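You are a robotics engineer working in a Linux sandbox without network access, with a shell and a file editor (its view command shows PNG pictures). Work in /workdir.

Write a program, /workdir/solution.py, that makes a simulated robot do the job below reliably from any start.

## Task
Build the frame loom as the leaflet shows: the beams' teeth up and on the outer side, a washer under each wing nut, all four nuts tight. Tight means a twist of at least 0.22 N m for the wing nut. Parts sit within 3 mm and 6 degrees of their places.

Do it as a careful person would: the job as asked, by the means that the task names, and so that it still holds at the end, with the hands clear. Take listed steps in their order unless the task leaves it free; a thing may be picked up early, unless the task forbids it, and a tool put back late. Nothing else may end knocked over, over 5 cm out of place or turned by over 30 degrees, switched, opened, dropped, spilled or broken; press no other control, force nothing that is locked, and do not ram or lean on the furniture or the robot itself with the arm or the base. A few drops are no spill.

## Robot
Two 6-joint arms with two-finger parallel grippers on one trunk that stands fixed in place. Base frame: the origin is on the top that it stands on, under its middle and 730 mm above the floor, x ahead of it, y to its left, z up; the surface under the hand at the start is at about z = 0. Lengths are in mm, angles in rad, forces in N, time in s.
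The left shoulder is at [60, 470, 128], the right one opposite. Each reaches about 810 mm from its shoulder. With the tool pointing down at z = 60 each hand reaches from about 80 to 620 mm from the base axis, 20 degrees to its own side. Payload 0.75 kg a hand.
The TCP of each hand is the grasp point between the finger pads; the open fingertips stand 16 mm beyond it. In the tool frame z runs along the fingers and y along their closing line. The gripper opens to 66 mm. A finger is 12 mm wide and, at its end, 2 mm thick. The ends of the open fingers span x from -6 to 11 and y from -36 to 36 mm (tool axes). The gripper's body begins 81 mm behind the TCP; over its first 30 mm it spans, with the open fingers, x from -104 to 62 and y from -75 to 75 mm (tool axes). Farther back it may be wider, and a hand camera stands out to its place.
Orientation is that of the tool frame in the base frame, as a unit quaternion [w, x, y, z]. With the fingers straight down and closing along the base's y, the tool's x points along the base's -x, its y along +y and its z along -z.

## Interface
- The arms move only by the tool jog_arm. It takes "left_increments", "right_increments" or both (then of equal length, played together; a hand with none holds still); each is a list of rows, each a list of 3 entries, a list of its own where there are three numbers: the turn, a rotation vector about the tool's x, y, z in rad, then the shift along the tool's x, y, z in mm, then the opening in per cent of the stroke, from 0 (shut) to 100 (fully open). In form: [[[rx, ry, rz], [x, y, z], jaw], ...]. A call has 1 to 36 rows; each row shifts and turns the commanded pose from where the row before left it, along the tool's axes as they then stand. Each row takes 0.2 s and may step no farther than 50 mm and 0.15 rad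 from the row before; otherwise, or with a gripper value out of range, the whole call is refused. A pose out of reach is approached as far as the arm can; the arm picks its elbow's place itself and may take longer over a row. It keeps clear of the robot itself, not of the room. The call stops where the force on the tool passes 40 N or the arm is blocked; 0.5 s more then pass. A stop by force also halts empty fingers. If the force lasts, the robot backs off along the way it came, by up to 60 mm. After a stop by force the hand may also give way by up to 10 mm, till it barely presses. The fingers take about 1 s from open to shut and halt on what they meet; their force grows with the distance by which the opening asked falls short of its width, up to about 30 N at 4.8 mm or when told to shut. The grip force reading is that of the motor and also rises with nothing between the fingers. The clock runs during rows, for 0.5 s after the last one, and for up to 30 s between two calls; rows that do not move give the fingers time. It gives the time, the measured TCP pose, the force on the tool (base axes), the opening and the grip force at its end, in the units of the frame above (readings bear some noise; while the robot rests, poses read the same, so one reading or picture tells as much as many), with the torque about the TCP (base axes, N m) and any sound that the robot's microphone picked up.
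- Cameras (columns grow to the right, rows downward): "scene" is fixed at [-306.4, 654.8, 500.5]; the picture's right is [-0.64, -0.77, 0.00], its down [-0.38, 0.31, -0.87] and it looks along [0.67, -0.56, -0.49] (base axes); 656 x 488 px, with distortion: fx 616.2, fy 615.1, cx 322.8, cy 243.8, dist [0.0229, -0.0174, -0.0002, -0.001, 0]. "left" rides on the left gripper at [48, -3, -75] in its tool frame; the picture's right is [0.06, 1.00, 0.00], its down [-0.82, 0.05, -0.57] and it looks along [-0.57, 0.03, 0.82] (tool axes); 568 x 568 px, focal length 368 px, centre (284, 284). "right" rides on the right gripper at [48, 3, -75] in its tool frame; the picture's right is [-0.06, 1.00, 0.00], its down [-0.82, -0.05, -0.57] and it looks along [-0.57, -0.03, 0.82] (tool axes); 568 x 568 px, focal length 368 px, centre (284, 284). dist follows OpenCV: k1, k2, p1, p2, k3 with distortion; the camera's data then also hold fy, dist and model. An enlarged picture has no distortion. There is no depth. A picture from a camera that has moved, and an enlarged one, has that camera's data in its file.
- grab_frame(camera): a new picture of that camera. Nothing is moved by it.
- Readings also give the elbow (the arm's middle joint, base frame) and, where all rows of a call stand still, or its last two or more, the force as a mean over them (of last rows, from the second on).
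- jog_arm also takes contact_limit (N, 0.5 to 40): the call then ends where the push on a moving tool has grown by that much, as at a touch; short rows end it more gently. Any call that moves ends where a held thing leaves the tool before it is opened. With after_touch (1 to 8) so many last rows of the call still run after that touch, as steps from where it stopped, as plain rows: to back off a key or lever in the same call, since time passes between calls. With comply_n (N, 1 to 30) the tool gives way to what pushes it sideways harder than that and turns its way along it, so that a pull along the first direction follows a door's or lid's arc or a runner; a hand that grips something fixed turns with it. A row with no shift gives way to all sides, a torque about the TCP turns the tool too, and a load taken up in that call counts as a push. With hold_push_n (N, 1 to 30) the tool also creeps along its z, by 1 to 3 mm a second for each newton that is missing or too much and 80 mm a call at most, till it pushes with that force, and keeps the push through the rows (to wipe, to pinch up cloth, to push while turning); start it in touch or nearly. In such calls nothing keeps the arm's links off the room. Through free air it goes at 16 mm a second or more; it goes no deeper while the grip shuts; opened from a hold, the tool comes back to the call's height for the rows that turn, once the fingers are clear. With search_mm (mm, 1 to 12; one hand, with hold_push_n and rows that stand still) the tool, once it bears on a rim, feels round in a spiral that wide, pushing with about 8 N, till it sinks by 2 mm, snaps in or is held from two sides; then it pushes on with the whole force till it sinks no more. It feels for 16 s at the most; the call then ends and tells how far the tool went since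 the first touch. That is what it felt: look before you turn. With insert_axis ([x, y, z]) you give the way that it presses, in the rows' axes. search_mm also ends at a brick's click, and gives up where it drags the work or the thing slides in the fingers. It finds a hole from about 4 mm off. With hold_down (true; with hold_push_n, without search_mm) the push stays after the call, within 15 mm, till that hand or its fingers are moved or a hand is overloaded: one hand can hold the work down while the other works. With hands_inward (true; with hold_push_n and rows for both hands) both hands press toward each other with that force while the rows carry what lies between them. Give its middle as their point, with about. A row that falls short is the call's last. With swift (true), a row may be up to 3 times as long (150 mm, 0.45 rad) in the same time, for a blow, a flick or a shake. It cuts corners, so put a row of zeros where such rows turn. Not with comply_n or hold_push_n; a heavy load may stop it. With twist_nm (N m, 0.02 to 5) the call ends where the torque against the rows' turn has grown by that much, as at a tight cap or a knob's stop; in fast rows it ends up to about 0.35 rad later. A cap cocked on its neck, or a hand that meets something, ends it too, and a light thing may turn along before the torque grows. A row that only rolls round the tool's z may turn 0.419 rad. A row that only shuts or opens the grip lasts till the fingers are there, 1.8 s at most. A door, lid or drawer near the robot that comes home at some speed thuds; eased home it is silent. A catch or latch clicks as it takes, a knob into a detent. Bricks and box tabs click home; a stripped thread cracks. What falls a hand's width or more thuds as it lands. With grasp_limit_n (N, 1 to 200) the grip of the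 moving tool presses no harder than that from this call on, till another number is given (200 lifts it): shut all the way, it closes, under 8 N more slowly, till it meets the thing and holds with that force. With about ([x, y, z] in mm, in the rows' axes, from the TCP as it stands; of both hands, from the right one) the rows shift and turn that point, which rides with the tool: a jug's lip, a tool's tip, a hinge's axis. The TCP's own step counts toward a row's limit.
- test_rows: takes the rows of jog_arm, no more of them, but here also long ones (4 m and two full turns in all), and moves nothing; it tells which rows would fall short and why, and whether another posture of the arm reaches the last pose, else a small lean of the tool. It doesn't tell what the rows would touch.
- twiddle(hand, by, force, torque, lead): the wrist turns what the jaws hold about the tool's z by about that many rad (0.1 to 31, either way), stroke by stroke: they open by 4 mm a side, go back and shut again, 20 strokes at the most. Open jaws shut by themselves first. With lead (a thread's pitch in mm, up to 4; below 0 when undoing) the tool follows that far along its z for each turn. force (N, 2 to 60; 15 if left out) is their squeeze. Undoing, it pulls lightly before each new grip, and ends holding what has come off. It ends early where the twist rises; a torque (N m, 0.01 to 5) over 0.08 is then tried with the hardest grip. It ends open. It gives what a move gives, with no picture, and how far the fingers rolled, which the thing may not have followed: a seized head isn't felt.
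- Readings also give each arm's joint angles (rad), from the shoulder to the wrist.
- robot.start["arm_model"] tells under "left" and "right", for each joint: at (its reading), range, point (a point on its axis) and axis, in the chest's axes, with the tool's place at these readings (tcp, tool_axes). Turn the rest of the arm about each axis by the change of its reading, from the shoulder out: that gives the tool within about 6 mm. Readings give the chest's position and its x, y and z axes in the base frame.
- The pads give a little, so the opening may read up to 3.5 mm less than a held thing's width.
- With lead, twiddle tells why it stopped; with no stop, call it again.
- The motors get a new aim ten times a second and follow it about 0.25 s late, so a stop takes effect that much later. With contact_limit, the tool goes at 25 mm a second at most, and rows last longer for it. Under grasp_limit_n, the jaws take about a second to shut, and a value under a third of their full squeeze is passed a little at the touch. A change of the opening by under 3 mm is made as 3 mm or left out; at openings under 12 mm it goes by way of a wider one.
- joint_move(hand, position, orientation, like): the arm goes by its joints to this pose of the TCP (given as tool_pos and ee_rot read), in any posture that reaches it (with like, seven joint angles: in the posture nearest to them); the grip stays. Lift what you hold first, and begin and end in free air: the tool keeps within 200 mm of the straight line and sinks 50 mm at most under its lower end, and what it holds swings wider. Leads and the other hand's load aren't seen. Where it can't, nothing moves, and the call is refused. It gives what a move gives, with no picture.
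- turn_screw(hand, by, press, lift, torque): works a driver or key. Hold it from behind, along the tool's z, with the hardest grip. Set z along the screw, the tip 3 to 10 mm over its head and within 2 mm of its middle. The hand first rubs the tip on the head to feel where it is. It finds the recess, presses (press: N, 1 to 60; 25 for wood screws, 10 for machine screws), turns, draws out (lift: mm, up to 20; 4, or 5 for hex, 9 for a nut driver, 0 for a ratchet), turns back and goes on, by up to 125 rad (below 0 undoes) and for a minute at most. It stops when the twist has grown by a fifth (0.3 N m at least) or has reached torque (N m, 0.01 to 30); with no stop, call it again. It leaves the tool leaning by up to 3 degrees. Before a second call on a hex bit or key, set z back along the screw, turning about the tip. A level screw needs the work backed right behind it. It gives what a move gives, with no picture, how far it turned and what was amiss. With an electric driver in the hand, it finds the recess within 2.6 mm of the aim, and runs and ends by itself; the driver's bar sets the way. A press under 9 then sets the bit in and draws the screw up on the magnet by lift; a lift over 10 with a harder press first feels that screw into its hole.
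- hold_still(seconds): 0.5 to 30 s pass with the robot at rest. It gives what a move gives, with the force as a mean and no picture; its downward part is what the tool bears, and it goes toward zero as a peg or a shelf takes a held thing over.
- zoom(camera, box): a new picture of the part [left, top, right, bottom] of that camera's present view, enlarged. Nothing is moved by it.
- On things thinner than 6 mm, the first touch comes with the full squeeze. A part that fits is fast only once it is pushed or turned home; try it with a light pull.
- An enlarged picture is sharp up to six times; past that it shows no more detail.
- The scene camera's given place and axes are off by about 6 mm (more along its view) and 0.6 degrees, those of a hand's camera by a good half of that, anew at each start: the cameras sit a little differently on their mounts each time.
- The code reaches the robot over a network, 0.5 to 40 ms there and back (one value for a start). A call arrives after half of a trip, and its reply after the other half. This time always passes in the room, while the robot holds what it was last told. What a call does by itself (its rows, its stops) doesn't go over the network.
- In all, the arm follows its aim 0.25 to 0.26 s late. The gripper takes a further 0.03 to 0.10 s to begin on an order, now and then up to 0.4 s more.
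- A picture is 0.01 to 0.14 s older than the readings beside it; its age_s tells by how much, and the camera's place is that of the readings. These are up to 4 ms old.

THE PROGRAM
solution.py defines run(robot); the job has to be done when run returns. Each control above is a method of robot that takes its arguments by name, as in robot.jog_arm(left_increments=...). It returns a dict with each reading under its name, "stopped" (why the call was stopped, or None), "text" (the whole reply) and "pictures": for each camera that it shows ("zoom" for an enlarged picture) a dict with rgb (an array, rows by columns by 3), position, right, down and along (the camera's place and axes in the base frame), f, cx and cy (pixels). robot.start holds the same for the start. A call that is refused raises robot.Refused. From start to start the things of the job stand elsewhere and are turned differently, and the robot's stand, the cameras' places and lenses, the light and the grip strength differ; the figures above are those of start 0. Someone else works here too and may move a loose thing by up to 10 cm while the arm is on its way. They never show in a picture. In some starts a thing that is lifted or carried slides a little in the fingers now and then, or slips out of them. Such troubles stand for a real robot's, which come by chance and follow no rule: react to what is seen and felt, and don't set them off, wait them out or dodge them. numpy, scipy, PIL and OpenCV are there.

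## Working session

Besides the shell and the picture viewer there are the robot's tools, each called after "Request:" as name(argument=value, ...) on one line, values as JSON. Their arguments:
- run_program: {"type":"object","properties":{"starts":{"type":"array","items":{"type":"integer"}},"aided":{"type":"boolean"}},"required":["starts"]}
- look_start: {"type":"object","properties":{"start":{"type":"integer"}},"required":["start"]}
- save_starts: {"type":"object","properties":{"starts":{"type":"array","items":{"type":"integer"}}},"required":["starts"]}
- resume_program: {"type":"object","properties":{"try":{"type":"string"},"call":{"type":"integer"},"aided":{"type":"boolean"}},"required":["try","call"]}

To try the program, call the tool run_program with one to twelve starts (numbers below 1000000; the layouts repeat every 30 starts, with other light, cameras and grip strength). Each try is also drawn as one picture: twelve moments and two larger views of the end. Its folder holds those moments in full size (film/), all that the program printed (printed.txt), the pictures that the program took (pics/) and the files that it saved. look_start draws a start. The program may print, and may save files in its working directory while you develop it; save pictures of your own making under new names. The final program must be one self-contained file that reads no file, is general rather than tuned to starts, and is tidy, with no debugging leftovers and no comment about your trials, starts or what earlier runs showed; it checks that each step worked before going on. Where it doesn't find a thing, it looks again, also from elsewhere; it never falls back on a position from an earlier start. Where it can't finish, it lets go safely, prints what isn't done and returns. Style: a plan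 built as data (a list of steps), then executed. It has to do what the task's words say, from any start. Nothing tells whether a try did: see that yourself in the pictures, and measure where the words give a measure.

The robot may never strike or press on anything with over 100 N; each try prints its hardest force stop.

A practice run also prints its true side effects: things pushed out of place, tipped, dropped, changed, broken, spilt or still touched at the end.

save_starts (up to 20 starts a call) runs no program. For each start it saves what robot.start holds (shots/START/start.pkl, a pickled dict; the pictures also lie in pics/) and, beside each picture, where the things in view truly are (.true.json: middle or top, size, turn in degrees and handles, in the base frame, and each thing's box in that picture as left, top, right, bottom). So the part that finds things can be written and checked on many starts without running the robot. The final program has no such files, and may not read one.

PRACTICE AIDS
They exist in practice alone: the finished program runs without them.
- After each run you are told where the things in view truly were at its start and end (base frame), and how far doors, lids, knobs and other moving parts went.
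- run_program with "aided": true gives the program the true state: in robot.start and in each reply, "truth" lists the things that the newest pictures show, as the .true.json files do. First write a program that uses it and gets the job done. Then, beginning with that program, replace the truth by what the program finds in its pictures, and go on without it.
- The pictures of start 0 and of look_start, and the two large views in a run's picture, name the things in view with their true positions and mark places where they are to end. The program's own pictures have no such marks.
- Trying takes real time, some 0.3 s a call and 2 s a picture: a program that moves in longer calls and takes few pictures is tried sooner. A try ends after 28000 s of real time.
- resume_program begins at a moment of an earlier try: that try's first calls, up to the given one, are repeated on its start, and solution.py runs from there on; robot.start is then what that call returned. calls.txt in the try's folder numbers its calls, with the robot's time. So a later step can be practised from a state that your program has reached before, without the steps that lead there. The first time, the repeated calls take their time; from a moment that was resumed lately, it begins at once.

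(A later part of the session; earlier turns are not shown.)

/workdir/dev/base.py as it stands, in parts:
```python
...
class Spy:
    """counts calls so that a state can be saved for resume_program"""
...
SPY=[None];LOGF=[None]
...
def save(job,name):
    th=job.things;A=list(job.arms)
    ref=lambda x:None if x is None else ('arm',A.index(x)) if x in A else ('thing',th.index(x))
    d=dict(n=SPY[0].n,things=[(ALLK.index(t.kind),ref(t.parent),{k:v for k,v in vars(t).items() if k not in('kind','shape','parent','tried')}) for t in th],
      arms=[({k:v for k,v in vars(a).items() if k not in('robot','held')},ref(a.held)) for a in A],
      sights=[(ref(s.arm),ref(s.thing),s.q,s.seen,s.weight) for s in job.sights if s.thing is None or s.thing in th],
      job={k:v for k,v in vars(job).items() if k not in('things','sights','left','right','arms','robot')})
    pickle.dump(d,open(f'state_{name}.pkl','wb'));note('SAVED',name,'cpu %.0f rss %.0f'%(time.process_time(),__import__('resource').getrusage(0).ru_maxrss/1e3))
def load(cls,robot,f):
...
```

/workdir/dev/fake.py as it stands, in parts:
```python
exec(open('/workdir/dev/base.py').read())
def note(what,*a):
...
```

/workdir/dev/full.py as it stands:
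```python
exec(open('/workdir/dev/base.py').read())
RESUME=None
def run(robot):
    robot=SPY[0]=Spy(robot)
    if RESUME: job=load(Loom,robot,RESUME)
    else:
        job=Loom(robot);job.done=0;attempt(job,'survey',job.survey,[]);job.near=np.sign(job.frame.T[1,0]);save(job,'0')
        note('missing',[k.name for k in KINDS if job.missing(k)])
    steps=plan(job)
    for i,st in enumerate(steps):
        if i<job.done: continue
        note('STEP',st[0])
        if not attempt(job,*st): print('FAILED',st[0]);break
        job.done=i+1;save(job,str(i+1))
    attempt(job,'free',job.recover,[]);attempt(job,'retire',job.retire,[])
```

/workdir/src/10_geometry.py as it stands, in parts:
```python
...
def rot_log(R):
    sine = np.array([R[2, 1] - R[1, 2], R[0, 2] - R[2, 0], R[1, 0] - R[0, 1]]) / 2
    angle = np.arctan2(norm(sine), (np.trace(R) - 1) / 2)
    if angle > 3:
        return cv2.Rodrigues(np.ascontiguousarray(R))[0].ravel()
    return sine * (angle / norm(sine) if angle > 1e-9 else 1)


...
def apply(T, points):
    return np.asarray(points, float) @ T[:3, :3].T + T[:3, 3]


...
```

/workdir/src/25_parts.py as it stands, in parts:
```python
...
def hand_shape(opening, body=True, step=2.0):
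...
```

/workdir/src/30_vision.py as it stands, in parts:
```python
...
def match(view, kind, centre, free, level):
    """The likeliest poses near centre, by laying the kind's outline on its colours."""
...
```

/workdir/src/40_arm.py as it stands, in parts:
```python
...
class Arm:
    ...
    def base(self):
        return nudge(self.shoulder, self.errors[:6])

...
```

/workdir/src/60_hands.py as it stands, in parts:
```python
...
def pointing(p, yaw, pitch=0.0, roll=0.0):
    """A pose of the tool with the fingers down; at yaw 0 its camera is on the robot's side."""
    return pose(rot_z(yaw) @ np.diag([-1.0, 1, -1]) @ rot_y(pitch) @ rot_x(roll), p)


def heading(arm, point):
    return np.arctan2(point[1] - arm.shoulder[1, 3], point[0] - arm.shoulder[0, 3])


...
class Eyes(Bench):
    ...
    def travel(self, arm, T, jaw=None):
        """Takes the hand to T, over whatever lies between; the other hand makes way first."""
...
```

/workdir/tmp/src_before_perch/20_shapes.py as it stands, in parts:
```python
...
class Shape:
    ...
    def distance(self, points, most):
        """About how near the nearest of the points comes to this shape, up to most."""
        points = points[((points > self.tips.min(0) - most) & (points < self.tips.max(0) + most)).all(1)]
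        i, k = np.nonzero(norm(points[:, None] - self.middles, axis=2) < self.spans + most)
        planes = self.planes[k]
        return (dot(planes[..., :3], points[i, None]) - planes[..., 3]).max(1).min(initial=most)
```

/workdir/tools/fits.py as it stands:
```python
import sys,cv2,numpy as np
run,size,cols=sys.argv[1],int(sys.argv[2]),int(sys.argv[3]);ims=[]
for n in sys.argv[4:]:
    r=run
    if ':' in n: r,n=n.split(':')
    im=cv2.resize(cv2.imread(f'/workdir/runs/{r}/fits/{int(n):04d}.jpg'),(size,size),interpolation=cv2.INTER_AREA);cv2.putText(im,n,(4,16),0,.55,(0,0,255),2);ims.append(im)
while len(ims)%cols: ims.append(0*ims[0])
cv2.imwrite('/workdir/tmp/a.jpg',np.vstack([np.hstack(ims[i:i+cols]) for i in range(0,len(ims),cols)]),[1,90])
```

Request:
resume_program(try="024_start9", call=185)

```text
start 9: the program ran to its end; ended at 269 s after 5 calls; force stops 0; side effects: none; picture: runs/025_start9/film.png
truly, at the start (base frame, mm): loom frame middle [404.0, 103.0, 23.0], turned -93.0 degrees; warp beam middle [379.0, 294.0, 12.0], turned -92.0 degrees; warp beam middle [407.0, 374.0, 12.0], turned -88.0 degrees; washer middle [296.0, -119.0, 17.0], turned 87.0 degrees; washer middle [340.0, -121.0, 17.0], turned 87.0 degrees; washer middle [384.0, -123.0, 17.0], turned 87.0 degrees; washer middle [428.0, -126.0, 17.0], turned 87.0 degrees; heddle block middle [166.0, 201.0, 20.0], turned 33.0 degrees; heddle block middle [193.0, 37.0, 20.0], turned -93.0 degrees; heddle bar middle [392.0, 486.0, 12.0], turned -96.0 degrees; lease stick middle [243.0, 198.0, 5.0], turned 2.0 degrees; wing nut middle [264.0, 93.0, 6.0], turned 9.0 degrees; wing nut middle [194.0, -88.0, 7.0], turned -17.0 degrees; wing nut middle [532.0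, -190.0, 7.0], turned -7.0 degrees; parts board middle [361.0, -154.0, 8.0], turned -93.0 degrees; leaflet middle [632.0, 87.0, 133.0], turned -91.0 degrees
truly, at the end (base frame, mm): loom frame middle [384.0, 257.0, 23.0], turned -94.0 degrees; warp beam middle [392.0, 386.0, 32.0], turned 86.0 degrees; warp beam middle [194.0, 376.0, 12.0], turned -28.0 degrees; washer middle [296.0, -119.0, 17.0], turned 87.0 degrees; washer middle [340.0, -121.0, 17.0], turned 87.0 degrees; washer middle [384.0, -123.0, 17.0], turned 87.0 degrees; washer middle [428.0, -126.0, 17.0], turned 87.0 degrees; heddle block middle [166.0, 201.0, 20.0], turned 33.0 degrees; heddle block middle [193.0, 37.0, 20.0], turned -93.0 degrees; heddle bar middle [392.0, 486.0, 12.0], turned -96.0 degrees; lease stick middle [242.0, 200.0, 5.0], turned 2.0 degrees; wing nut middle [191.0, 111.0, 7.0], turned -21.0 degrees; wing nut middle [392.0, -197.0, 15.0], turned -69.0 degrees; wing nut middle [194.0, -88.0, 7.0], turned -17.0 degrees; wing nut middle [532.0, -190.0, 7.0], turned -7.0 degrees; kit box left lid wing middle [259.0, -546.0, 2.0], turned to 0.0 degrees (shut 90.0, open 0.0)
truly, parts that move: kit box left lid wing turns from 90 (shut) to 0 (open) degrees: 0 at the start, 0 to 0 on the way, 0 at the end; kit box lid turns from 90 (shut) to 0 (open) degrees: 0 at the start, 0 to 0 on the way, 0 at the end; kit box right lid wing turns from 90 (shut) to 0 (open) degrees: 0 at the start, 0 to 0 on the way, 0 at the end
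s with the tool turned by [0.122, 0.227, 0.0] rad about the base axes)", 'left hand would fall short': "row 1, 2, 3, 4, 5 (row 1: the arm would meet the robot's body; short by 7.0 mm and 0.0 rad; no clear posture reaches the last pose from here; it does with the tool turned by [0.122, 0.227, 0.0] rad about the base axes)"}
188  [ 1.48  4.48  1.41  0.29 -3.66  1.05]
189  [  1.98  10.64   4.55   0.35 -12.27   1.41]
{'stopped': None, 'text': "clock: 268.4\nleft_tool_pos: [194.4, 380.0, 64.6]\nleft_ee_rot: [-0.007, -0.51, 0.86, 0.006]\nleft_force: [-0.2, -0.2, 0.6]\nleft_torque: [0.0, -0.04, 0.02]\nleft_opening: 59.5\nleft_grasp_force: 0.1\nleft_joint angles: [0.581, -0.499, 0.0, 2.616, 0.009, 1.042, 1.648]\nleft_elbow: [-16.0, 519.9, 419.8]\nleft hand out of reach, approached as far as the arm can: row 1 (row 1: the arm would meet the robot's body; short by 11.0 mm and 0.0 rad)\nright_tool_pos: [256.5, -471.9, 226.3]\nright_ee_rot: [0.0, 0.002, 1.0, 0.009]\nright_force: [-0.5, 0.8, 0.0]\nright_torque: [0.0, -0.01, 0.01]\nright_opening: 66.0\nright_grasp_force: 0.1\nright_joint angles: [-0.028, -0.539, 0.0, 2.077, 0.017, 1.606, -0.024]\nright_elbow: [-43.0, -467.1, 416.1]\nleft joints allow a turn about the tool's z of: [0.175, 0.0]\nchest position: [0.1, -0.1, 128.2]\nchest axes: [[1.0, 0.0, 0.0], [0.0, 1.0, 0.0], [0.0, 0.0, 1.0]]", 'clock': 268.4, 'left_tool_pos': [194.4, 380.0, 64.6], 'left_ee_rot': [-0.007, -0.51, 0.86, 0.006], 'left_force': [-0.2, -0.2, 0.6], 'left_torque': [0.0, -0.04, 0.02], 'left_opening': 59.5, 'left_grasp_force': 0.1, 'left_joint angles': [0.581, -0.499, 0.0, 2.616, 0.009, 1.042, 1.648], 'left_elbow': [-16.0, 519.9, 419.8], 'left hand out of reach, approached as far as the arm can': "row 1 (row 1: the arm would meet the robot's body; short by 11.0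 mm and 0.0 rad)", 'right_tool_pos': [256.5, -471.9, 226.3], 'right_ee_rot': [0.0, 0.002, 1.0, 0.009], 'right_force': [-0.5, 0.8, 0.0], 'right_torque': [0.0, -0.01, 0.01], 'right_opening': 66.0, 'right_grasp_force': 0.1, 'right_joint angles': [-0.028, -0.539, 0.0, 2.077, 0.017, 1.606, -0.024], 'right_elbow': [-43.0, -467.1, 416.1], "left joints allow a turn about the tool's z of": [0.175, 0.0], 'chest position': [0.1, -0.1, 128.2], 'chest axes': [[1.0, 0.0, 0.0], [0.0, 1.0, 0.0], [0.0, 0.0, 1.0]]}
(198.3 379.6 63.6|-92.3 154.3 -1.1) [-0.58 -0.5   2.62 -0.01  1.04 -1.65] 13.502209862299907 13.593793276198312
190  [  1.88  12.63   6.56   0.33 -17.29   1.34]
(195.7 381.6 78.5|92.3 -154.3 -0.4)
```

```bash
cd /workdir; cat > solution.py <<'E'
exec(open('/workdir/dev/base.py').read())
import re
def run(robot):
    robot=SPY[0]=Spy(robot)
    job=load(Loom,robot,'/workdir/runs/024_start9/state_2.pkl')
    arm=job.left;out=[]
    job.travel(arm,pointing((300,300,150),heading(arm,(300,300))),44)
    step=lambda A,B:(lambda s:[rot_log(s[:3,:3]).tolist(),s[:3,3].tolist(),66])(inv(A)@B)
    def probe(Ts,tag):
        P=[arm.read]+Ts
        r=robot.test_rows(left_increments=[step(a,b) for a,b in zip(P,P[1:])])
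        t=r.get('left hand would fall short');m=t and re.match(r'row (\d+)',t)
        if not m: print(tag,'free');return
        T=Ts[int(m.group(1))-1];d=job.all(STAND)[0].shape.distance(apply(T,hand_shape(44).skin),80);out.append((T,t))
        print(tag,T[:3,3].round(),'r %.0f model %.0f'%(norm(T[:2,3]-(60,470)),d),t[t.find('('):][:50])
    for z in (20,70):
      for yaw in range(-150,151,50):
        h=rad(-35);Ts=[pointing((60+r*np.cos(h),470+r*np.sin(h),z),h+rad(yaw)) for r in np.arange(270,95,-5)]
        probe(Ts,('sh',z,yaw))
    for y in (0,100):
      for yaw in range(-150,151,50):
        Ts=[pointing((x,y,20),heading(arm,(x,y))+rad(yaw)) for x in np.arange(230,55,-5)]
        probe(Ts,('tr',y,yaw))
    pickle.dump(out,open('probe.pkl','wb'))
E
```

```text
(no output)
```

Request:
resume_program(try="024_start9", call=185)

```text
start 9: the program ran to its end; ended at 265 s after 29 calls; force stops 0; side effects: none; picture: runs/026_start9/film.png
truly, at the start (base frame, mm): loom frame middle [404.0, 103.0, 23.0], turned -93.0 degrees; warp beam middle [379.0, 294.0, 12.0], turned -92.0 degrees; warp beam middle [407.0, 374.0, 12.0], turned -88.0 degrees; washer middle [296.0, -119.0, 17.0], turned 87.0 degrees; washer middle [340.0, -121.0, 17.0], turned 87.0 degrees; washer middle [384.0, -123.0, 17.0], turned 87.0 degrees; washer middle [428.0, -126.0, 17.0], turned 87.0 degrees; heddle block middle [166.0, 201.0, 20.0], turned 33.0 degrees; heddle block middle [193.0, 37.0, 20.0], turned -93.0 degrees; heddle bar middle [392.0, 486.0, 12.0], turned -96.0 degrees; lease stick middle [243.0, 198.0, 5.0], turned 2.0 degrees; wing nut middle [264.0, 93.0, 6.0], turned 9.0 degrees; wing nut middle [194.0, -88.0, 7.0], turned -17.0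 degrees; wing nut middle [532.0, -190.0, 7.0], turned -7.0 degrees; parts board middle [361.0, -154.0, 8.0], turned -93.0 degrees; leaflet middle [632.0, 87.0, 133.0], turned -91.0 degrees
truly, at the end (base frame, mm): loom frame middle [384.0, 257.0, 23.0], turned -94.0 degrees; warp beam middle [392.0, 386.0, 32.0], turned 86.0 degrees; warp beam middle [194.0, 376.0, 12.0], turned -28.0 degrees; washer middle [296.0, -119.0, 17.0], turned 87.0 degrees; washer middle [340.0, -121.0, 17.0], turned 87.0 degrees; washer middle [384.0, -123.0, 17.0], turned 87.0 degrees; washer middle [428.0, -126.0, 17.0], turned 87.0 degrees; heddle block middle [166.0, 201.0, 20.0], turned 33.0 degrees; heddle block middle [193.0, 37.0, 20.0], turned -93.0 degrees; heddle bar middle [392.0, 486.0, 12.0], turned -96.0 degrees; lease stick middle [242.0, 200.0, 5.0], turned 2.0 degrees; wing nut middle [191.0, 111.0, 7.0], turned -21.0 degrees; wing nut middle [392.0, -197.0, 15.0], turned -69.0 degrees; wing nut middle [194.0, -88.0, 7.0], turned -17.0 degrees; wing nut middle [532.0, -190.0, 7.0], turned -7.0 degrees; kit box left lid wing middle [259.0, -546.0, 2.0], turned to 0.0 degrees (shut 90.0, open 0.0)
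truly, parts that move: kit box left lid wing turns from 90 (shut) to 0 (open) degrees: 0 at the start, 0 to 0 on the way, 0 at the end
('sh', 20, -150) [183. 384.  20.] r 150 model -18 (row 25: the arm would meet the robot's body; shor
('sh', 20, -100) [187. 381.  20.] r 155 model 5 (row 24: the arm would meet the robot's body; shor
('sh', 20, -50) [191. 378.  20.] r 160 model 12 (row 23: the arm would meet the robot's body; shor
('sh', 20, 0) [166. 395.  20.] r 130 model -8 (row 29: the arm would meet the robot's body; shor
('sh', 20, 50) [191. 378.  20.] r 160 model 11 (row 23: the arm would meet the robot's body; shor
('sh', 20, 100) [187. 381.  20.] r 155 model 3 (row 24: the arm would meet the robot's body; shor
('sh', 20, 150) [179. 387.  20.] r 145 model -23 (row 26: the arm would meet the robot's body; shor
('sh', 70, -150) [166. 395.  70.] r 130 model 3 (row 29: the arm would meet the robot's body; shor
('sh', 70, -100) [175. 390.  70.] r 140 model -4 (row 27: the arm would meet the robot's body; shor
('sh', 70, -50) [171. 393.  70.] r 135 model -4 (row 28: the arm would meet the robot's body; shor
('sh', 70, 0) [154. 404.  70.] r 115 model -14 (row 32: the arm would meet the robot's body; shor
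('sh', 70, 50) [175. 390.  70.] r 140 model -4 (row 27: the arm would meet the robot's body; shor
('sh', 70, 100) [175. 390.  70.] r 140 model -4 (row 27: the arm would meet the robot's body; shor
('sh', 70, 150) [162. 398.  70.] r 125 model 2 (row 30: the arm would meet the robot's body; shor
('tr', 0, -150) [230.   0.  20.] r 500 model 80 (row 1: joint 6 at its end (1 is at the shoulder);
('tr', 0, -100) [105.   0.  20.] r 472 model -7 (row 26: the arm would meet the robot's body; shor
('tr', 0, -50) [70.  0. 20.] r 470 model -24 (row 33: the arm would meet the robot's body; shor
('tr', 0, 0) [75.  0. 20.] r 470 model -26 (row 32: the arm would meet the robot's body; shor
('tr', 0, 50) [65.  0. 20.] r 470 model -27 (row 34: the arm would meet the robot's body; shor
('tr', 0, 100) [60.  0. 20.] r 470 model -24 (row 35: the arm would meet the robot's body; shor
('tr', 0, 150) [75.  0. 20.] r 470 model -32 (row 32: the arm would meet the robot's body; shor
('tr', 100, -150) free
('tr', 100, -100) free
('tr', 100, -50) [ 65. 100.  20.] r 370 model -11 (row 34: the arm would meet the robot's body; shor
('tr', 100, 0) free
('tr', 100, 50) free
('tr', 100, 100) free
('tr', 100, 150) free
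```

```bash
cd /workdir; cp dev/full.py solution.py; grep -v "creep" runs/024_start18/log.txt | awk '/STEP frame within/,0' | cut -c1-190 | head -50; echo; grep -v "creep\|travel" runs/024_start17/log.txt | awk '/STEP washer 4/,0' | cut -c1-190 | head -70
```

```text
116 t180 STEP frame within reach
116 t180 FRAME (398.5 89.4 -0.3|-0.1 -0.1 -98.0) -> (368.5 249.4 0.0|0.0 0.0 -86.0) warp beam
116 t180 MOVE warp beam left [494.25 392.47 11.57] -> (174.0 366.0 0.0|0.0 -0.0 148.4)
116 t180 travel left (494.2 389.3 64.6|-129.1 -125.4 0.0) room 14.00 1
119 t185 fit warp beam share 0.83 356 [0.21 -0.30 -0.28 0.08 -0.03 -0.07]
124 t191 grip error (-0.2 -1.7 2.3|0.3 0.6 0.2)
125 t192 opening 29.10 30
125 t192 travel left (172.4 363.4 39.1|-156.9 -87.6 -1.0) room 14.00 3
130 t197 fit warp beam share 0.84 298 [-0.04 -0.03 0.01 -0.00 0.01 0.37]
130 t197 in hand (2.8 -0.0 17.1|-126.5 127.3 -0.8)
136 t203 FRAME (398.5 89.4 -0.3|-0.1 -0.1 -98.0) -> (368.5 249.4 0.0|0.0 0.0 -86.0)
136 t203 travel left (316.0 113.0 68.6|135.8 118.1 0.0) room 14.00 1
139 t206 fit frame share 0.99 405 [0.51 -0.28 0.29 0.20 0.14 -0.00]
144 t212 grip error (-0.1 -0.4 -0.3|-1.1 -0.7 0.2)
145 t213 opening 27.60 28
151 t221 fit frame share 0.11 29 [0.03 -3.92 0.69 -0.15 -0.01 1.80]
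151 t221 fit frame share 0.97 282 [-12.19 2.36 9.02 -0.41 5.40 -1.50]
151 t221 FRAME (341.8 254.0 9.0|-4.4 4.1 -87.2) -> (361.8 244.0 0.0|0.0 0.0 -87.2)
151 t221 travel left (427.7 276.3 69.9|127.4 -121.4 -5.7) room 14.00 1
155 t231 fit frame share 0.98 322 [0.36 -0.78 0.30 -0.30 -0.19 0.01]
160 t237 grip error (-0.9 0.3 -0.7|1.3 0.9 0.0)
161 t239 opening 27.80 28
167 t243 fit frame share 0.79 211 [0.16 1.85 2.32 0.10 -0.04 0.15]
167 t243 FRAME (353.7 249.6 2.3|0.1 0.0 -87.5) -> (363.7 249.6 0.0|0.0 0.0 -87.5)
167 t243 travel left (438.1 265.2 71.4|124.4 130.0 0.1) room 14.00 2
172 t251 fit frame share 0.67 257 [-0.56 -0.93 0.92 0.11 -0.08 0.03]
177 t257 grip error (0.5 -0.8 1.1|-0.6 -0.4 -0.0)
178 t258 opening 28.60 28
184 t263 fit frame share 0.69 254 [-1.10 -0.07 1.06 0.01 0.05 0.34]
184 t263 FRAME (351.4 248.7 1.1|-0.0 0.0 -87.3) -> (361.4 238.7 0.0|0.0 0.0 -87.3)
184 t263 travel left (265.6 262.8 70.1|130.2 -124.2 -0.1) room 14.00 1
187 t270 fit frame share 0.18 44 [0.69 3.80 0.36 0.01 0.05 1.84]
189 t270 TROUBLE frame within reach the frame is not where it was 
189 t270 travel left (292.2 283.0 261.2|-51.3 -152.4 -9.0) room 14.00 1
192 t276 found frame [-2.22 2.59 5.25 -0.01 0.03 0.00]
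192 t276 FRAME (349.1 251.3 0.0|0.0 0.0 -87.2) -> (369.1 251.3 0.0|0.0 0.0 -87.2)
192 t276 travel left (263.4 265.3 69.0|130.3 -124.2 0.0) room 14.00 1
195 t282 fit frame share 0.44 110 [3.36 3.83 0.11 -0.01 0.06 0.07]
197 t283 TROUBLE frame within reach the frame is not where it was 
197 t283 travel left (289.9 285.5 261.2|-51.1 -152.4 -9.0) room 14.00 1
200 t288 found frame [0.48 -0.73 8.03 -0.01 0.08 -0.00]
200 t288 FRAME (349.6 250.6 0.0|0.0 0.0 -87.3) -> (359.6 240.6 0.0|0.0 0.0 -87.3)
200 t288 travel left (263.9 264.6 69.0|130.3 -124.2 0.0) room 14.00 1
203 t294 fit frame share 0.44 109 [2.60 4.61 0.13 -0.00 0.05 0.07]
205 t295 TROUBLE frame within reach the frame is not where it was 
205 t295 travel left (290.4 284.8 261.2|-51.2 -152.4 -9.0) room 14.00 1
208 t300 found frame [0.13 0.04 8.06 -0.01 0.08 -0.00]
208 t300 FRAME (349.8 250.6 0.0|0.0 0.0 -87.3) -> (359.8 240.6 0.0|0.0 0.0 -87.3)
208 t300 travel left (264.0 264.7 69.0|130.3 -124.2 0.0) room 14.00 1
211 t306 fit frame share 0.45 111 [2.36 4.36 0.11 -0.00 0.04 0.10]

408 t571 STEP washer 4
411 t584 fit washer share 1.00 14 [0.25 0.38 0.00 -0.00 0.00 0.00]
413 t584 doubt wing nut 0.77 0.63 0.96
413 t584 doubt wing nut 0.66 0.56 0.85
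413 t584 found washer [0.21 -0.11 0.00 -0.00 0.00 0.00]
413 t584 TROUBLE washer 4 the washer is not where it was 
416 t592 fit washer share 0.00 0 [-4.54 -1.29 0.00 0.00 -0.00 0.00]
418 t593 doubt wing nut 0.70 0.65 1.00
418 t593 TROUBLE washer 4 the washer is not where it was 
421 t596 doubt wing nut 0.74 0.63 0.96
421 t596 doubt wing nut 0.66 0.55 0.77
421 t596 found washer [-0.44 0.12 -0.00 -0.00 0.00 0.00]
424 t606 fit washer share 0.00 0 [-3.79 -0.07 0.00 -0.00 -0.00 0.00]
426 t606 doubt wing nut 0.73 0.63 0.84
426 t606 TROUBLE washer 4 the washer is not where it was 
429 t611 doubt wing nut 0.74 0.63 0.92
429 t611 doubt wing nut 0.65 0.57 0.77
429 t611 found washer [0.24 0.07 -0.00 -0.00 0.00 0.00]
432 t618 fit washer share 1.00 14 [0.25 0.28 0.00 -0.00 -0.00 -0.00]
434 t619 doubt wing nut 0.74 0.63 0.96
434 t619 doubt wing nut 0.73 0.57 0.81
434 t619 TROUBLE washer 4 the washer is not where it was 
437 t620 doubt wing nut 0.73 0.57 0.77
437 t620 found washer [0.14 -0.15 0.00 0.00 -0.00 -0.00]
440 t628 fit washer share 0.00 0 [-4.40 -1.29 0.00 0.00 -0.00 0.00]
442 t629 doubt wing nut 0.71 0.64 0.96
442 t629 TROUBLE washer 4 the washer is not where it was 
445 t632 doubt wing nut 0.77 0.63 0.92
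445 t632 doubt wing nut 0.70 0.57 0.92
448 t635 doubt wing nut 0.68 0.63 0.92
451 t638 doubt wing nut 0.73 0.62 0.85
459 t664 doubt wing nut 0.73 0.65 0.81
465 t669 doubt wing nut 0.75 0.64 0.90
468 t678 doubt wing nut 0.75 0.63 0.93
471 t682 doubt wing nut 0.65 0.36 0.85
475 t689 doubt wing nut 0.77 0.50 1.00
475 t689 doubt wing nut 0.65 0.29 0.52
475 t689 doubt wing nut 0.68 0.40 0.73
479 t698 doubt wing nut 0.74 0.19 0.39
479 t698 doubt wing nut 0.77 0.59 0.89
479 t698 doubt wing nut 0.74 0.46 0.71
479 t698 found wing nut [2.03 8.45 -0.05 -0.33 0.12 -1.58]
482 t701 doubt wing nut 0.64 0.64 0.92
482 t701 doubt wing nut 0.71 0.61 0.96
482 t701 doubt wing nut 0.64 0.47 0.80
485 t704 doubt wing nut 0.74 0.58 0.93
485 t704 doubt wing nut 0.70 0.47 0.77
488 t712 doubt wing nut 0.76 0.64 0.85
488 t712 doubt wing nut 0.72 0.51 0.92
488 t712 doubt wing nut 0.75 0.47 1.00
488 t712 doubt wing nut 0.57 0.59 0.88
491 t716 doubt wing nut 0.67 0.53 1.00
495 t722 doubt wing nut 0.65 0.47 0.87
495 t722 doubt wing nut 0.69 0.52 0.96
495 t722 doubt wing nut 0.69 0.41 0.86
501 t730 doubt wing nut 0.65 0.20 0.53
501 t730 found washer [274.53 -112.18 -0.01 0.00 0.00 0.00]
505 t736 fit washer share 0.00 0 [0.00 0.00 0.00 0.00 0.00 0.00]
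507 t737 found washer [-63.59 51.33 35.95 -0.00 -0.00 0.00]
507 t737 TROUBLE washer 4 the washer is not where it was 
514 t756 fit washer share 0.00 0 [0.00 0.00 0.00 0.00 0.00 0.00]
516 t757 TROUBLE washer 4 the washer is not where it was 
530 t783 doubt wing nut 0.73 0.63 0.84
534 t792 doubt wing nut 0.71 0.65 0.92
534 t792 found washer [-69.86 276.68 -0.05 0.00 0.00 -0.00]
537 t799 fit washer share 0.12 13 [-0.79 0.90 0.00 -0.00 -0.00 -0.00]
539 t800 TROUBLE washer 4 the washer is not where it was 
545 t804 doubt wing nut 0.71 0.63 1.00
548 t807 doubt wing nut 0.69 0.62 0.92
561 t831 doubt wing nut 0.74 0.63 0.83
```

```bash
cd /workdir; python3 - <<'E'
from PIL import Image
a=Image.open('runs/024_start18/film.png');b=Image.open('runs/024_start17/film.png');print(a.size)
import glob
print(sorted(glob.glob('runs/024_start18/film/*'))[:14])
E
python3 tools/fits.py 024_start18 400 3 151 167 195; cp tmp/a.jpg tmp/b.jpg; python3 tools/fits.py 024_start17 400 3 411 416 432; python3 -c "
from PIL import Image
a=Image.open('/workdir/tmp/b.jpg');b=Image.open('/workdir/tmp/a.jpg');c=Image.new('RGB',(1200,800));c.paste(a,(0,0));c.paste(b,(0,400));c.save('/workdir/tmp/a.jpg')"
```

```text
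(1280, 1000)
['runs/024_start18/film/00_0s.png', 'runs/024_start18/film/01_24s.png', 'runs/024_start18/film/02_51s.png', 'runs/024_start18/film/03_71s.png', 'runs/024_start18/film/04_100s.png', 'runs/024_start18/film/05_119s.png', 'runs/024_start18/film/06_160s.png', 'runs/024_start18/film/07_189s.png', 'runs/024_start18/film/08_232s.png', 'runs/024_start18/film/09_283s.png', 'runs/024_start18/film/10_352s.png', 'runs/024_start18/film/11_407s.png']
```

View /workdir/tmp/a.jpg

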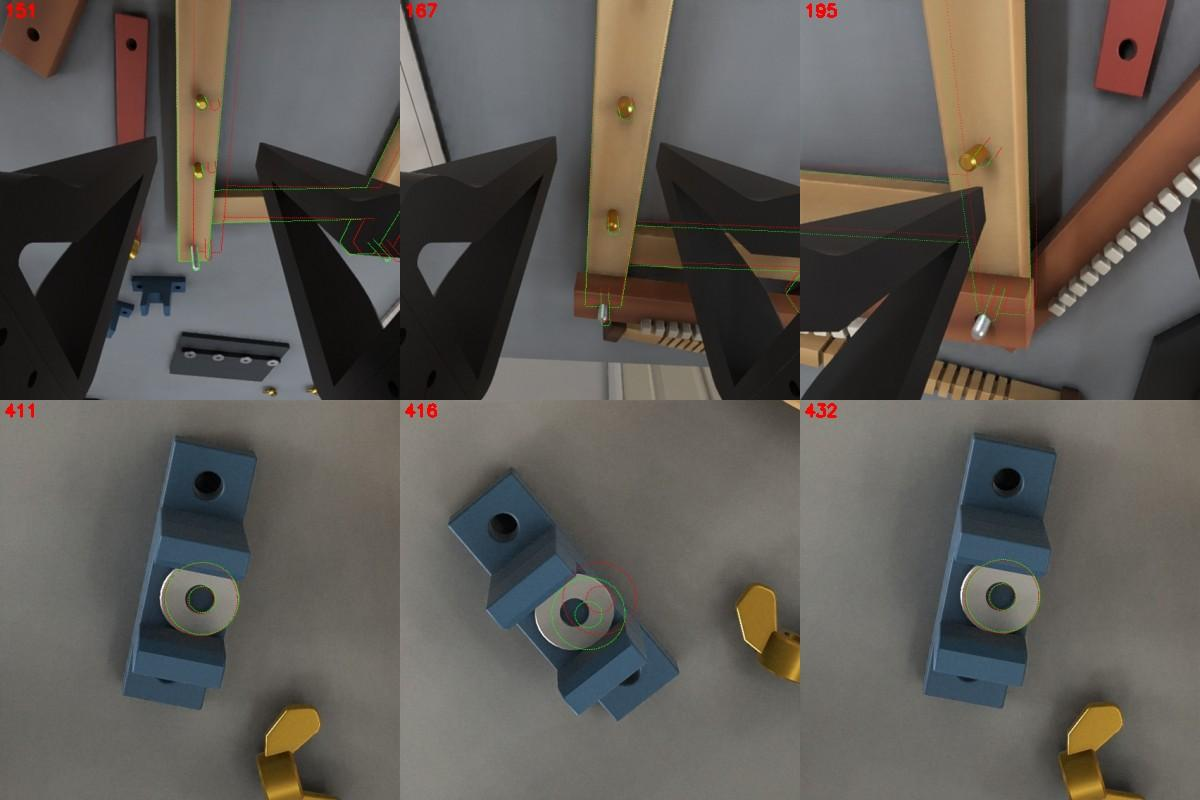

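```bash
cd /workdir; awk '/STEP washer 1/,/STEP washer 2/' runs/024_start17/log.txt | cut -c1-200 | head -60; grep -h "fit washer\|in hand" runs/02[34]_*/log.txt | head -0
```

```text
209 t292 STEP washer 1
209 t292 travel left (260.0 470.0 230.0|0.0 180.0 0.0) room 14.00 1
210 t296 travel right (275.6 -139.4 74.8|39.3 -175.7 0.0) room 14.00 1
213 t299 fit washer share 1.00 265 [0.83 0.85 -0.16 -0.11 0.41 0.00]
216 t303   creep [0.18 0.48 -7.59 -0.18 -0.08 0.07] -> [-0.06 -0.27 0.39 -0.31 -0.13 0.13] lag [-0.10 1.02 -0.09 -0.12 0.45 0.01] [-1.00 1.00 1.00 1.00 -1.00 -1.00]
217 t304   creep [-0.06 -0.27 -3.61 -0.31 -0.13 0.13] -> [0.71 0.94 1.32 0.35 -0.47 -0.02] lag [-0.14 0.73 0.05 -0.22 0.05 -0.05] [-1.00 1.00 1.00 -1.00 -1.00 -1.00]
218 t305   creep [0.71 0.94 -0.68 0.35 -0.47 -0.02] -> [-1.04 0.63 -0.22 0.26 -0.14 0.21] lag [-0.08 0.65 0.24 0.03 -0.23 0.17] [-1.00 1.00 1.00 -1.00 -1.00 1.00]
218 t305 grip error (-0.7 -1.0 -0.2|0.2 0.2 0.2)
219 t306 opening 17.00 18
219 t306 travel right (109.1 76.8 75.3|180.0 0.6 -0.3) room 14.00 2
224 t316 fit washer share 0.84 155 [-0.58 -0.32 -0.04 0.52 -2.75 0.02]
224 t316 in hand (4.4 0.3 13.3|126.0 -126.0 -3.7)
226 t317 fit heddle block share 0.97 276 [0.33 -0.92 0.17 0.02 -0.06 -0.01]
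228 t320   creep [-0.77 -0.25 -12.63 -0.59 0.15 0.22] -> [0.27 1.92 -1.12 0.34 -0.43 0.15] lag [-0.25 0.42 -0.03 0.80 -0.28 -0.62] [-1.00 1.00 1.00 1.00 -1.00 -1.00]
229 t321   creep [0.27 1.92 -5.12 0.34 -0.43 0.15] -> [-0.05 -2.10 -2.15 -0.70 -0.31 -0.44] lag [-0.27 0.59 0.07 0.78 0.09 -0.17] [-1.00 1.00 1.00 1.00 -1.00 -1.00]
232 t324 travel right (260.0 -470.0 230.0|0.0 180.0 0.0) room 14.00 1
233 t330 travel left (111.3 75.9 99.0|180.0 0.6 0.0) room 14.00 1
236 t336 fit washer share 0.09 25 [2.52 2.10 -0.00 -0.01 0.00 -0.00]
238 t337 TROUBLE washer 1 the washer is not where it was 
238 t337 travel left (95.8 142.1 261.1|-107.7 -123.5 -19.0) room 14.00 1
241 t342 doubt wing nut 0.70 0.64 0.92
241 t342 doubt wing nut 0.70 0.57 0.81
241 t342 found washer [5.02 7.11 -40.17 -0.00 0.00 -1.58]
241 t342 travel left (260.0 470.0 230.0|0.0 180.0 0.0) room 14.00 1
242 t345 travel right (315.7 -120.5 74.8|39.3 -175.7 0.0) room 14.00 1
245 t349 fit washer share 0.91 232 [0.53 1.03 -0.16 -0.09 0.41 0.00]
248 t352   creep [-0.07 -0.01 -6.72 0.06 -0.10 0.22] -> [0.16 -0.39 0.69 -0.02 -0.26 -0.42] lag [-0.12 0.55 0.63 -0.19 -0.14 0.06] [0.00 1.00 1.00 1.00 -1.00 -1.00]
249 t354   creep [0.16 -0.39 -3.31 -0.02 -0.26 -0.42] -> [0.09 -0.25 0.26 -0.06 -0.16 0.03] lag [-0.12 0.47 0.71 -0.41 -0.18 0.56] [0.00 1.00 1.00 -1.00 -1.00 1.00]
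250 t355   creep [0.09 -0.25 -1.74 -0.06 -0.16 0.03] -> [0.21 -0.05 0.06 -0.07 -0.17 0.01] lag [-0.12 0.45 0.73 -0.48 -0.23 0.59] [0.00 1.00 1.00 -1.00 -1.00 1.00]
250 t355 grip error (0.1 0.1 0.1|-0.1 0.1 0.0)
251 t356 opening 17.00 18
251 t356 travel right (111.3 75.9 75.8|180.0 0.6 0.1) room 14.00 2
256 t365 fit washer share 0.83 156 [-0.35 0.06 -0.03 -0.05 -2.51 0.01]
256 t365 in hand (2.7 -0.1 13.7|126.0 -126.0 -2.6)
258 t366 fit heddle block share 0.96 246 [0.13 0.06 0.06 0.02 -0.04 -0.02]
260 t369   creep [0.49 -0.15 -9.45 -0.03 0.04 0.03] -> [0.33 0.87 1.08 0.09 -0.08 0.06] lag [-0.29 0.59 0.25 0.98 -0.03 -0.65] [-1.00 1.00 1.00 1.00 -1.00 -1.00]
261 t370   creep [0.33 0.87 -2.92 0.09 -0.08 0.06] -> [0.24 0.78 -0.82 0.09 -0.08 0.04] lag [-0.28 0.74 0.13 0.76 -0.15 -0.68] [-1.00 1.00 1.00 -1.00 -1.00 -1.00]
264 t373 travel right (260.0 -470.0 230.0|0.0 180.0 0.0) room 14.00 1
265 t379 travel left (111.4 75.9 99.0|180.0 0.6 0.0) room 14.00 1
268 t385 fit washer share 1.00 265 [-0.89 -1.09 -0.02 0.05 -0.05 -0.00]
271 t389   creep [-0.29 0.41 -8.97 0.06 -0.06 -0.10] -> [0.06 -0.67 2.13 -0.15 -0.25 0.17] lag [0.42 0.41 0.37 -0.74 -0.38 0.41] [0.00 1.00 1.00 -1.00 -1.00 1.00]
272 t390   creep [0.06 -0.67 -1.87 -0.15 -0.25 0.17] -> [-0.47 -0.24 0.25 -0.05 -0.24 -0.31] lag [0.35 0.37 0.39 -0.74 -0.43 0.14] [0.00 1.00 1.00 -1.00 -1.00 -1.00]
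273 t391   creep [-0.47 -0.24 -1.75 -0.05 -0.24 -0.31] -> [-0.51 0.34 -1.24 0.18 -0.23 -0.20] lag [0.34 0.50 0.45 -0.86 -0.47 0.90] [0.00 1.00 1.00 -1.00 -1.00 1.00]
274 t392   creep [-0.51 0.34 -1.24 0.18 -0.23 -0.20] -> [-1.04 -0.57 0.59 0.07 -0.11 0.13] lag [0.32 0.56 0.24 -1.15 -0.26 0.89] [0.00 1.00 1.00 -1.00 -1.00 1.00]
274 t392 grip error (1.1 -0.6 0.6|-0.1 -0.1 0.1)
275 t394 opening 17.00 18
275 t394 travel left (143.5 229.1 79.7|56.5 170.5 -0.5) room 14.00 2
279 t399 fit washer share 0.95 180 [0.22 -0.03 0.06 0.15 0.03 0.00]
279 t399 in hand (3.1 0.1 12.9|127.0 -127.0 -0.4)
280 t399 fit frame share 0.97 115 [-0.30 0.02 -0.04 0.01 -0.05 0.04]
283 t402   creep [-0.43 -1.17 -4.79 -0.41 0.08 0.04] -> [-0.48 0.20 0.16 0.06 0.09 0.14] lag [0.62 0.63 0.43 -1.00 -0.26 0.86] [0.00 1.00 1.00 -1.00 -1.00 1.00]
284 t404   creep [-0.48 0.20 -2.84 0.06 0.09 0.14] -> [0.48 -0.17 -0.33 0.04 -0.38 -0.23] lag [0.43 0.67 0.47 -0.58 -0.41 0.15] [0.00 1.00 1.00 -1.00 -1.00 -1.00]
285 t405   creep [0.48 -0.17 -2.53 0.04 -0.38 -0.23] -> [-0.37 0.56 0.43 0.20 -0.17 -0.27] lag [0.41 0.59 0.45 -0.47 -0.17 0.93] [0.00 1.00 1.00 1.00 -1.00 1.00]
285 t405 ALIGN 0.71
286 t407   creep [-0.37 0.56 -6.87 0.20 -0.17 -0.27] -> [-0.15 -0.60 -0.76 -0.06 -0.17 0.25] lag [0.43 0.69 0.52 -0.75 -0.45 0.77] [0.00 1.00 1.00 -1.00 -1.00 1.00]
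286 t407 PECK washer (0, 0) 4.24 [-0.70 -1.10 0.90]
287 t408   creep [-0.15 -0.60 -2.48 -0.06 -0.17 0.25] -> [-0.58 -0.20 -1.75 0.18 -0.12 -0.59] lag [0.34 1.03 0.59 -0.82 -0.72 0.81] [0.00 1.00 1.00 -1.00 -1.00 -1.00]
287 t408 HOME 3.27 4.02 [-0.50 1.10 12.20]
292 t412 fit frame share 0.99 152 [0.13 0.02 -0.51 0.09 0.24 0.02]
293 t412 fit washer share 0.98 217 [0.26 0.42 -0.57 0.03 0.61 -0.00]
```

```bash
cd /workdir; grep -v "creep\|travel" runs/024_start25/log.txt | awk '/STEP washer 3/,/STEP washer 4/' | cut -c1-150 | head -90
```

```text
360 t451 STEP washer 3
364 t461 fit washer share 0.96 258 [0.50 0.98 -0.17 0.06 0.39 0.00]
369 t466 grip error (0.2 1.0 0.1|-0.2 0.3 0.1)
370 t468 opening 16.80 18
374 t474 fit washer share 0.76 142 [0.01 0.56 -0.09 -6.20 0.89 -0.03]
374 t474 in hand (2.5 0.0 14.0|124.0 -124.0 -5.8)
376 t474 fit heddle block share 0.96 271 [-0.08 0.17 -0.09 0.19 0.10 0.08]
386 t489 fit washer share 0.97 257 [0.30 -0.68 -0.11 0.39 0.14 -0.00]
392 t496 grip error (0.8 -0.4 3.5|0.2 0.2 0.3)
393 t497 opening 16.80 18
398 t504 fit washer share 0.70 133 [0.29 -0.03 -0.12 -4.28 3.82 0.01]
398 t504 in hand (1.7 -0.2 10.3|-124.6 -124.6 5.9)
399 t504 fit frame share 1.00 114 [0.16 -0.69 0.23 -0.20 0.02 0.06]
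404 t509 ALIGN 0.78
405 t511 PECK washer (0, 0) 2.18 [-1.30 1.40 6.00]
409 t514 fit washer share 0.78 149 [0.17 0.60 -0.04 0.56 -0.26 0.02]
409 t514 in hand (1.1 0.0 10.4|-125.0 -125.0 5.5)
410 t514 fit frame share 0.97 110 [0.08 0.37 0.44 0.10 -0.13 -0.04]
415 t519 ALIGN 0.44
416 t521 PECK washer (0, 0) 2.06 [0.40 0.00 5.40]
420 t523 fit washer share 0.77 146 [-0.36 0.05 -0.13 -0.39 0.37 -0.00]
420 t523 in hand (1.3 0.3 10.5|-124.7 -124.7 6.1)
421 t523 fit frame share 0.96 107 [-0.41 0.31 -0.51 0.02 0.27 -0.01]
426 t529 ALIGN 0.17
427 t531 PECK washer (0, 0) 1.99 [0.40 -0.60 5.60]
431 t534 fit washer share 0.78 148 [0.00 -0.13 -0.12 0.07 -0.05 0.00]
431 t534 in hand (1.4 0.2 10.7|-124.8 -124.8 6.0)
432 t534 fit frame share 0.92 97 [-0.01 0.05 0.10 -0.17 -0.29 -0.20]
437 t539 ALIGN 1.24
442 t544 ALIGN 0.66
443 t546 PECK washer (1, 0) 2.17 [0.30 1.20 7.40]
447 t549 fit washer share 0.79 150 [0.50 -0.07 -0.07 0.34 -0.31 0.00]
447 t549 in hand (1.1 -0.2 10.8|-125.0 -125.0 5.5)
448 t549 fit frame share 0.97 111 [0.22 -0.08 0.03 0.05 0.05 -0.00]
453 t554 ALIGN 0.14
454 t557 PECK washer (-1, 0) 1.65 [0.70 1.00 6.20]
458 t559 fit washer share 0.62 133 [-0.27 0.13 0.36 16.14 -13.71 0.24]
458 t559 in hand (1.2 0.1 10.4|118.2 118.1 16.4)
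459 t559 fit frame share 0.96 106 [-0.33 0.14 0.09 -0.02 -0.03 -0.01]
464 t565 ALIGN 0.51
465 t567 PECK washer (0, 1) 2.08 [0.60 0.10 8.90]
469 t570 fit washer share 0.71 153 [-0.05 -0.40 0.06 -0.62 0.48 -0.00]
469 t570 in hand (1.5 -0.1 10.4|118.7 118.5 15.7)
470 t570 fit frame share 1.00 94 [-0.38 0.40 -0.32 0.06 0.09 -0.09]
475 t575 ALIGN 0.14
476 t577 PECK washer (0, -1) 1.65 [-0.60 3.30 7.50]
480 t580 fit washer share 0.74 159 [0.13 0.21 -0.09 0.34 -0.51 0.05]
480 t580 in hand (1.3 -0.1 10.5|118.5 118.2 16.4)
481 t580 fit frame share 1.00 96 [0.01 0.03 0.11 -0.01 -0.02 -0.01]
486 t585 ALIGN 0.82
487 t587 PECK washer (1.2, 1.2) -0.47 [0.20 1.60 8.80]
491 t590 fit washer share 0.76 165 [-0.01 0.19 0.03 1.39 -1.47 0.07]
491 t590 in hand (1.2 0.1 10.4|117.4 117.1 18.6)
492 t590 fit frame share 1.00 95 [0.02 0.13 0.16 0.01 0.01 -0.01]
497 t595 ALIGN 0.38
498 t597 PECK washer (-1.2, -1.2) -0.12 [-1.20 3.40 10.60]
502 t600 fit washer share 0.74 160 [-0.18 -0.30 0.03 1.42 -1.21 0.01]
502 t600 in hand (1.5 0.0 10.5|116.3 116.0 20.3)
503 t600 fit frame share 1.00 95 [-0.17 -0.25 0.07 -0.00 -0.01 0.01]
508 t605 ALIGN 0.32
509 t607 PECK washer (-1.2, 1.2) 1.55 [-0.80 -0.60 4.20]
513 t610 fit washer share 0.74 160 [0.09 0.38 -0.20 -0.65 0.62 -0.02]
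513 t610 in hand (1.1 0.2 10.5|116.8 116.6 19.5)
514 t610 fit frame share 0.88 91 [-0.19 0.53 -0.04 0.03 -0.01 -0.18]
519 t615 ALIGN 0.92
524 t620 ALIGN 0.51
525 t622 PECK washer (1.2, -1.2) -0.20 [-0.10 1.40 10.50]
526 t624 TROUBLE washer 3 the washer does not go on 
532 t631 fit washer share 0.74 160 [-0.16 0.21 -0.05 4.92 5.81 -0.05]
532 t631 in hand (1.3 0.2 10.7|121.2 120.9 12.1)
543 t644 fit washer share 0.94 251 [-0.37 -0.33 -0.03 0.00 -0.03 -0.00]
548 t650 grip error (-0.1 0.7 -3.6|-0.2 0.1 0.0)
549 t651 opening 15.90 18
553 t659 fit washer share 0.67 125 [0.71 1.09 0.02 -1.54 1.12 -0.01]
553 t659 in hand (2.3 0.2 16.6|155.2 -89.6 -2.8)
554 t659 fit frame share 0.94 97 [-0.08 -0.44 -0.08 -0.15 -0.07 -0.13]
559 t665 ALIGN 0.86
560 t667 PECK washer (0, 0) 1.60 [-0.10 2.40 10.20]
564 t670 fit washer share 0.70 131 [-0.12 -0.09 0.01 0.31 -0.38 0.00]
564 t670 in hand (2.5 0.2 16.6|155.4 -89.7 -2.2)
565 t670 fit frame share 0.96 93 [-0.20 0.37 -0.09 0.16 0.18 0.10]
570 t675 ALIGN 2.10
575 t680 ALIGN 0.54
576 t683 PECK washer (0, 0) 1.55 [0.30 0.10 9.60]
580 t686 fit washer share 0.70 130 [-0.03 0.06 0.00 -0.37 0.26 0.00]
580 t686 in hand (2.4 0.3 16.6|155.3 -89.6 -2.9)
581 t686 fit frame share 0.97 93 [0.10 -0.16 -0.22 -0.08 -0.06 -0.05]
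586 t691 ALIGN 1.16
591 t696 ALIGN 0.66
592 t698 PECK washer (0, 0) 5.50 [0.30 0.90 1.20]
```

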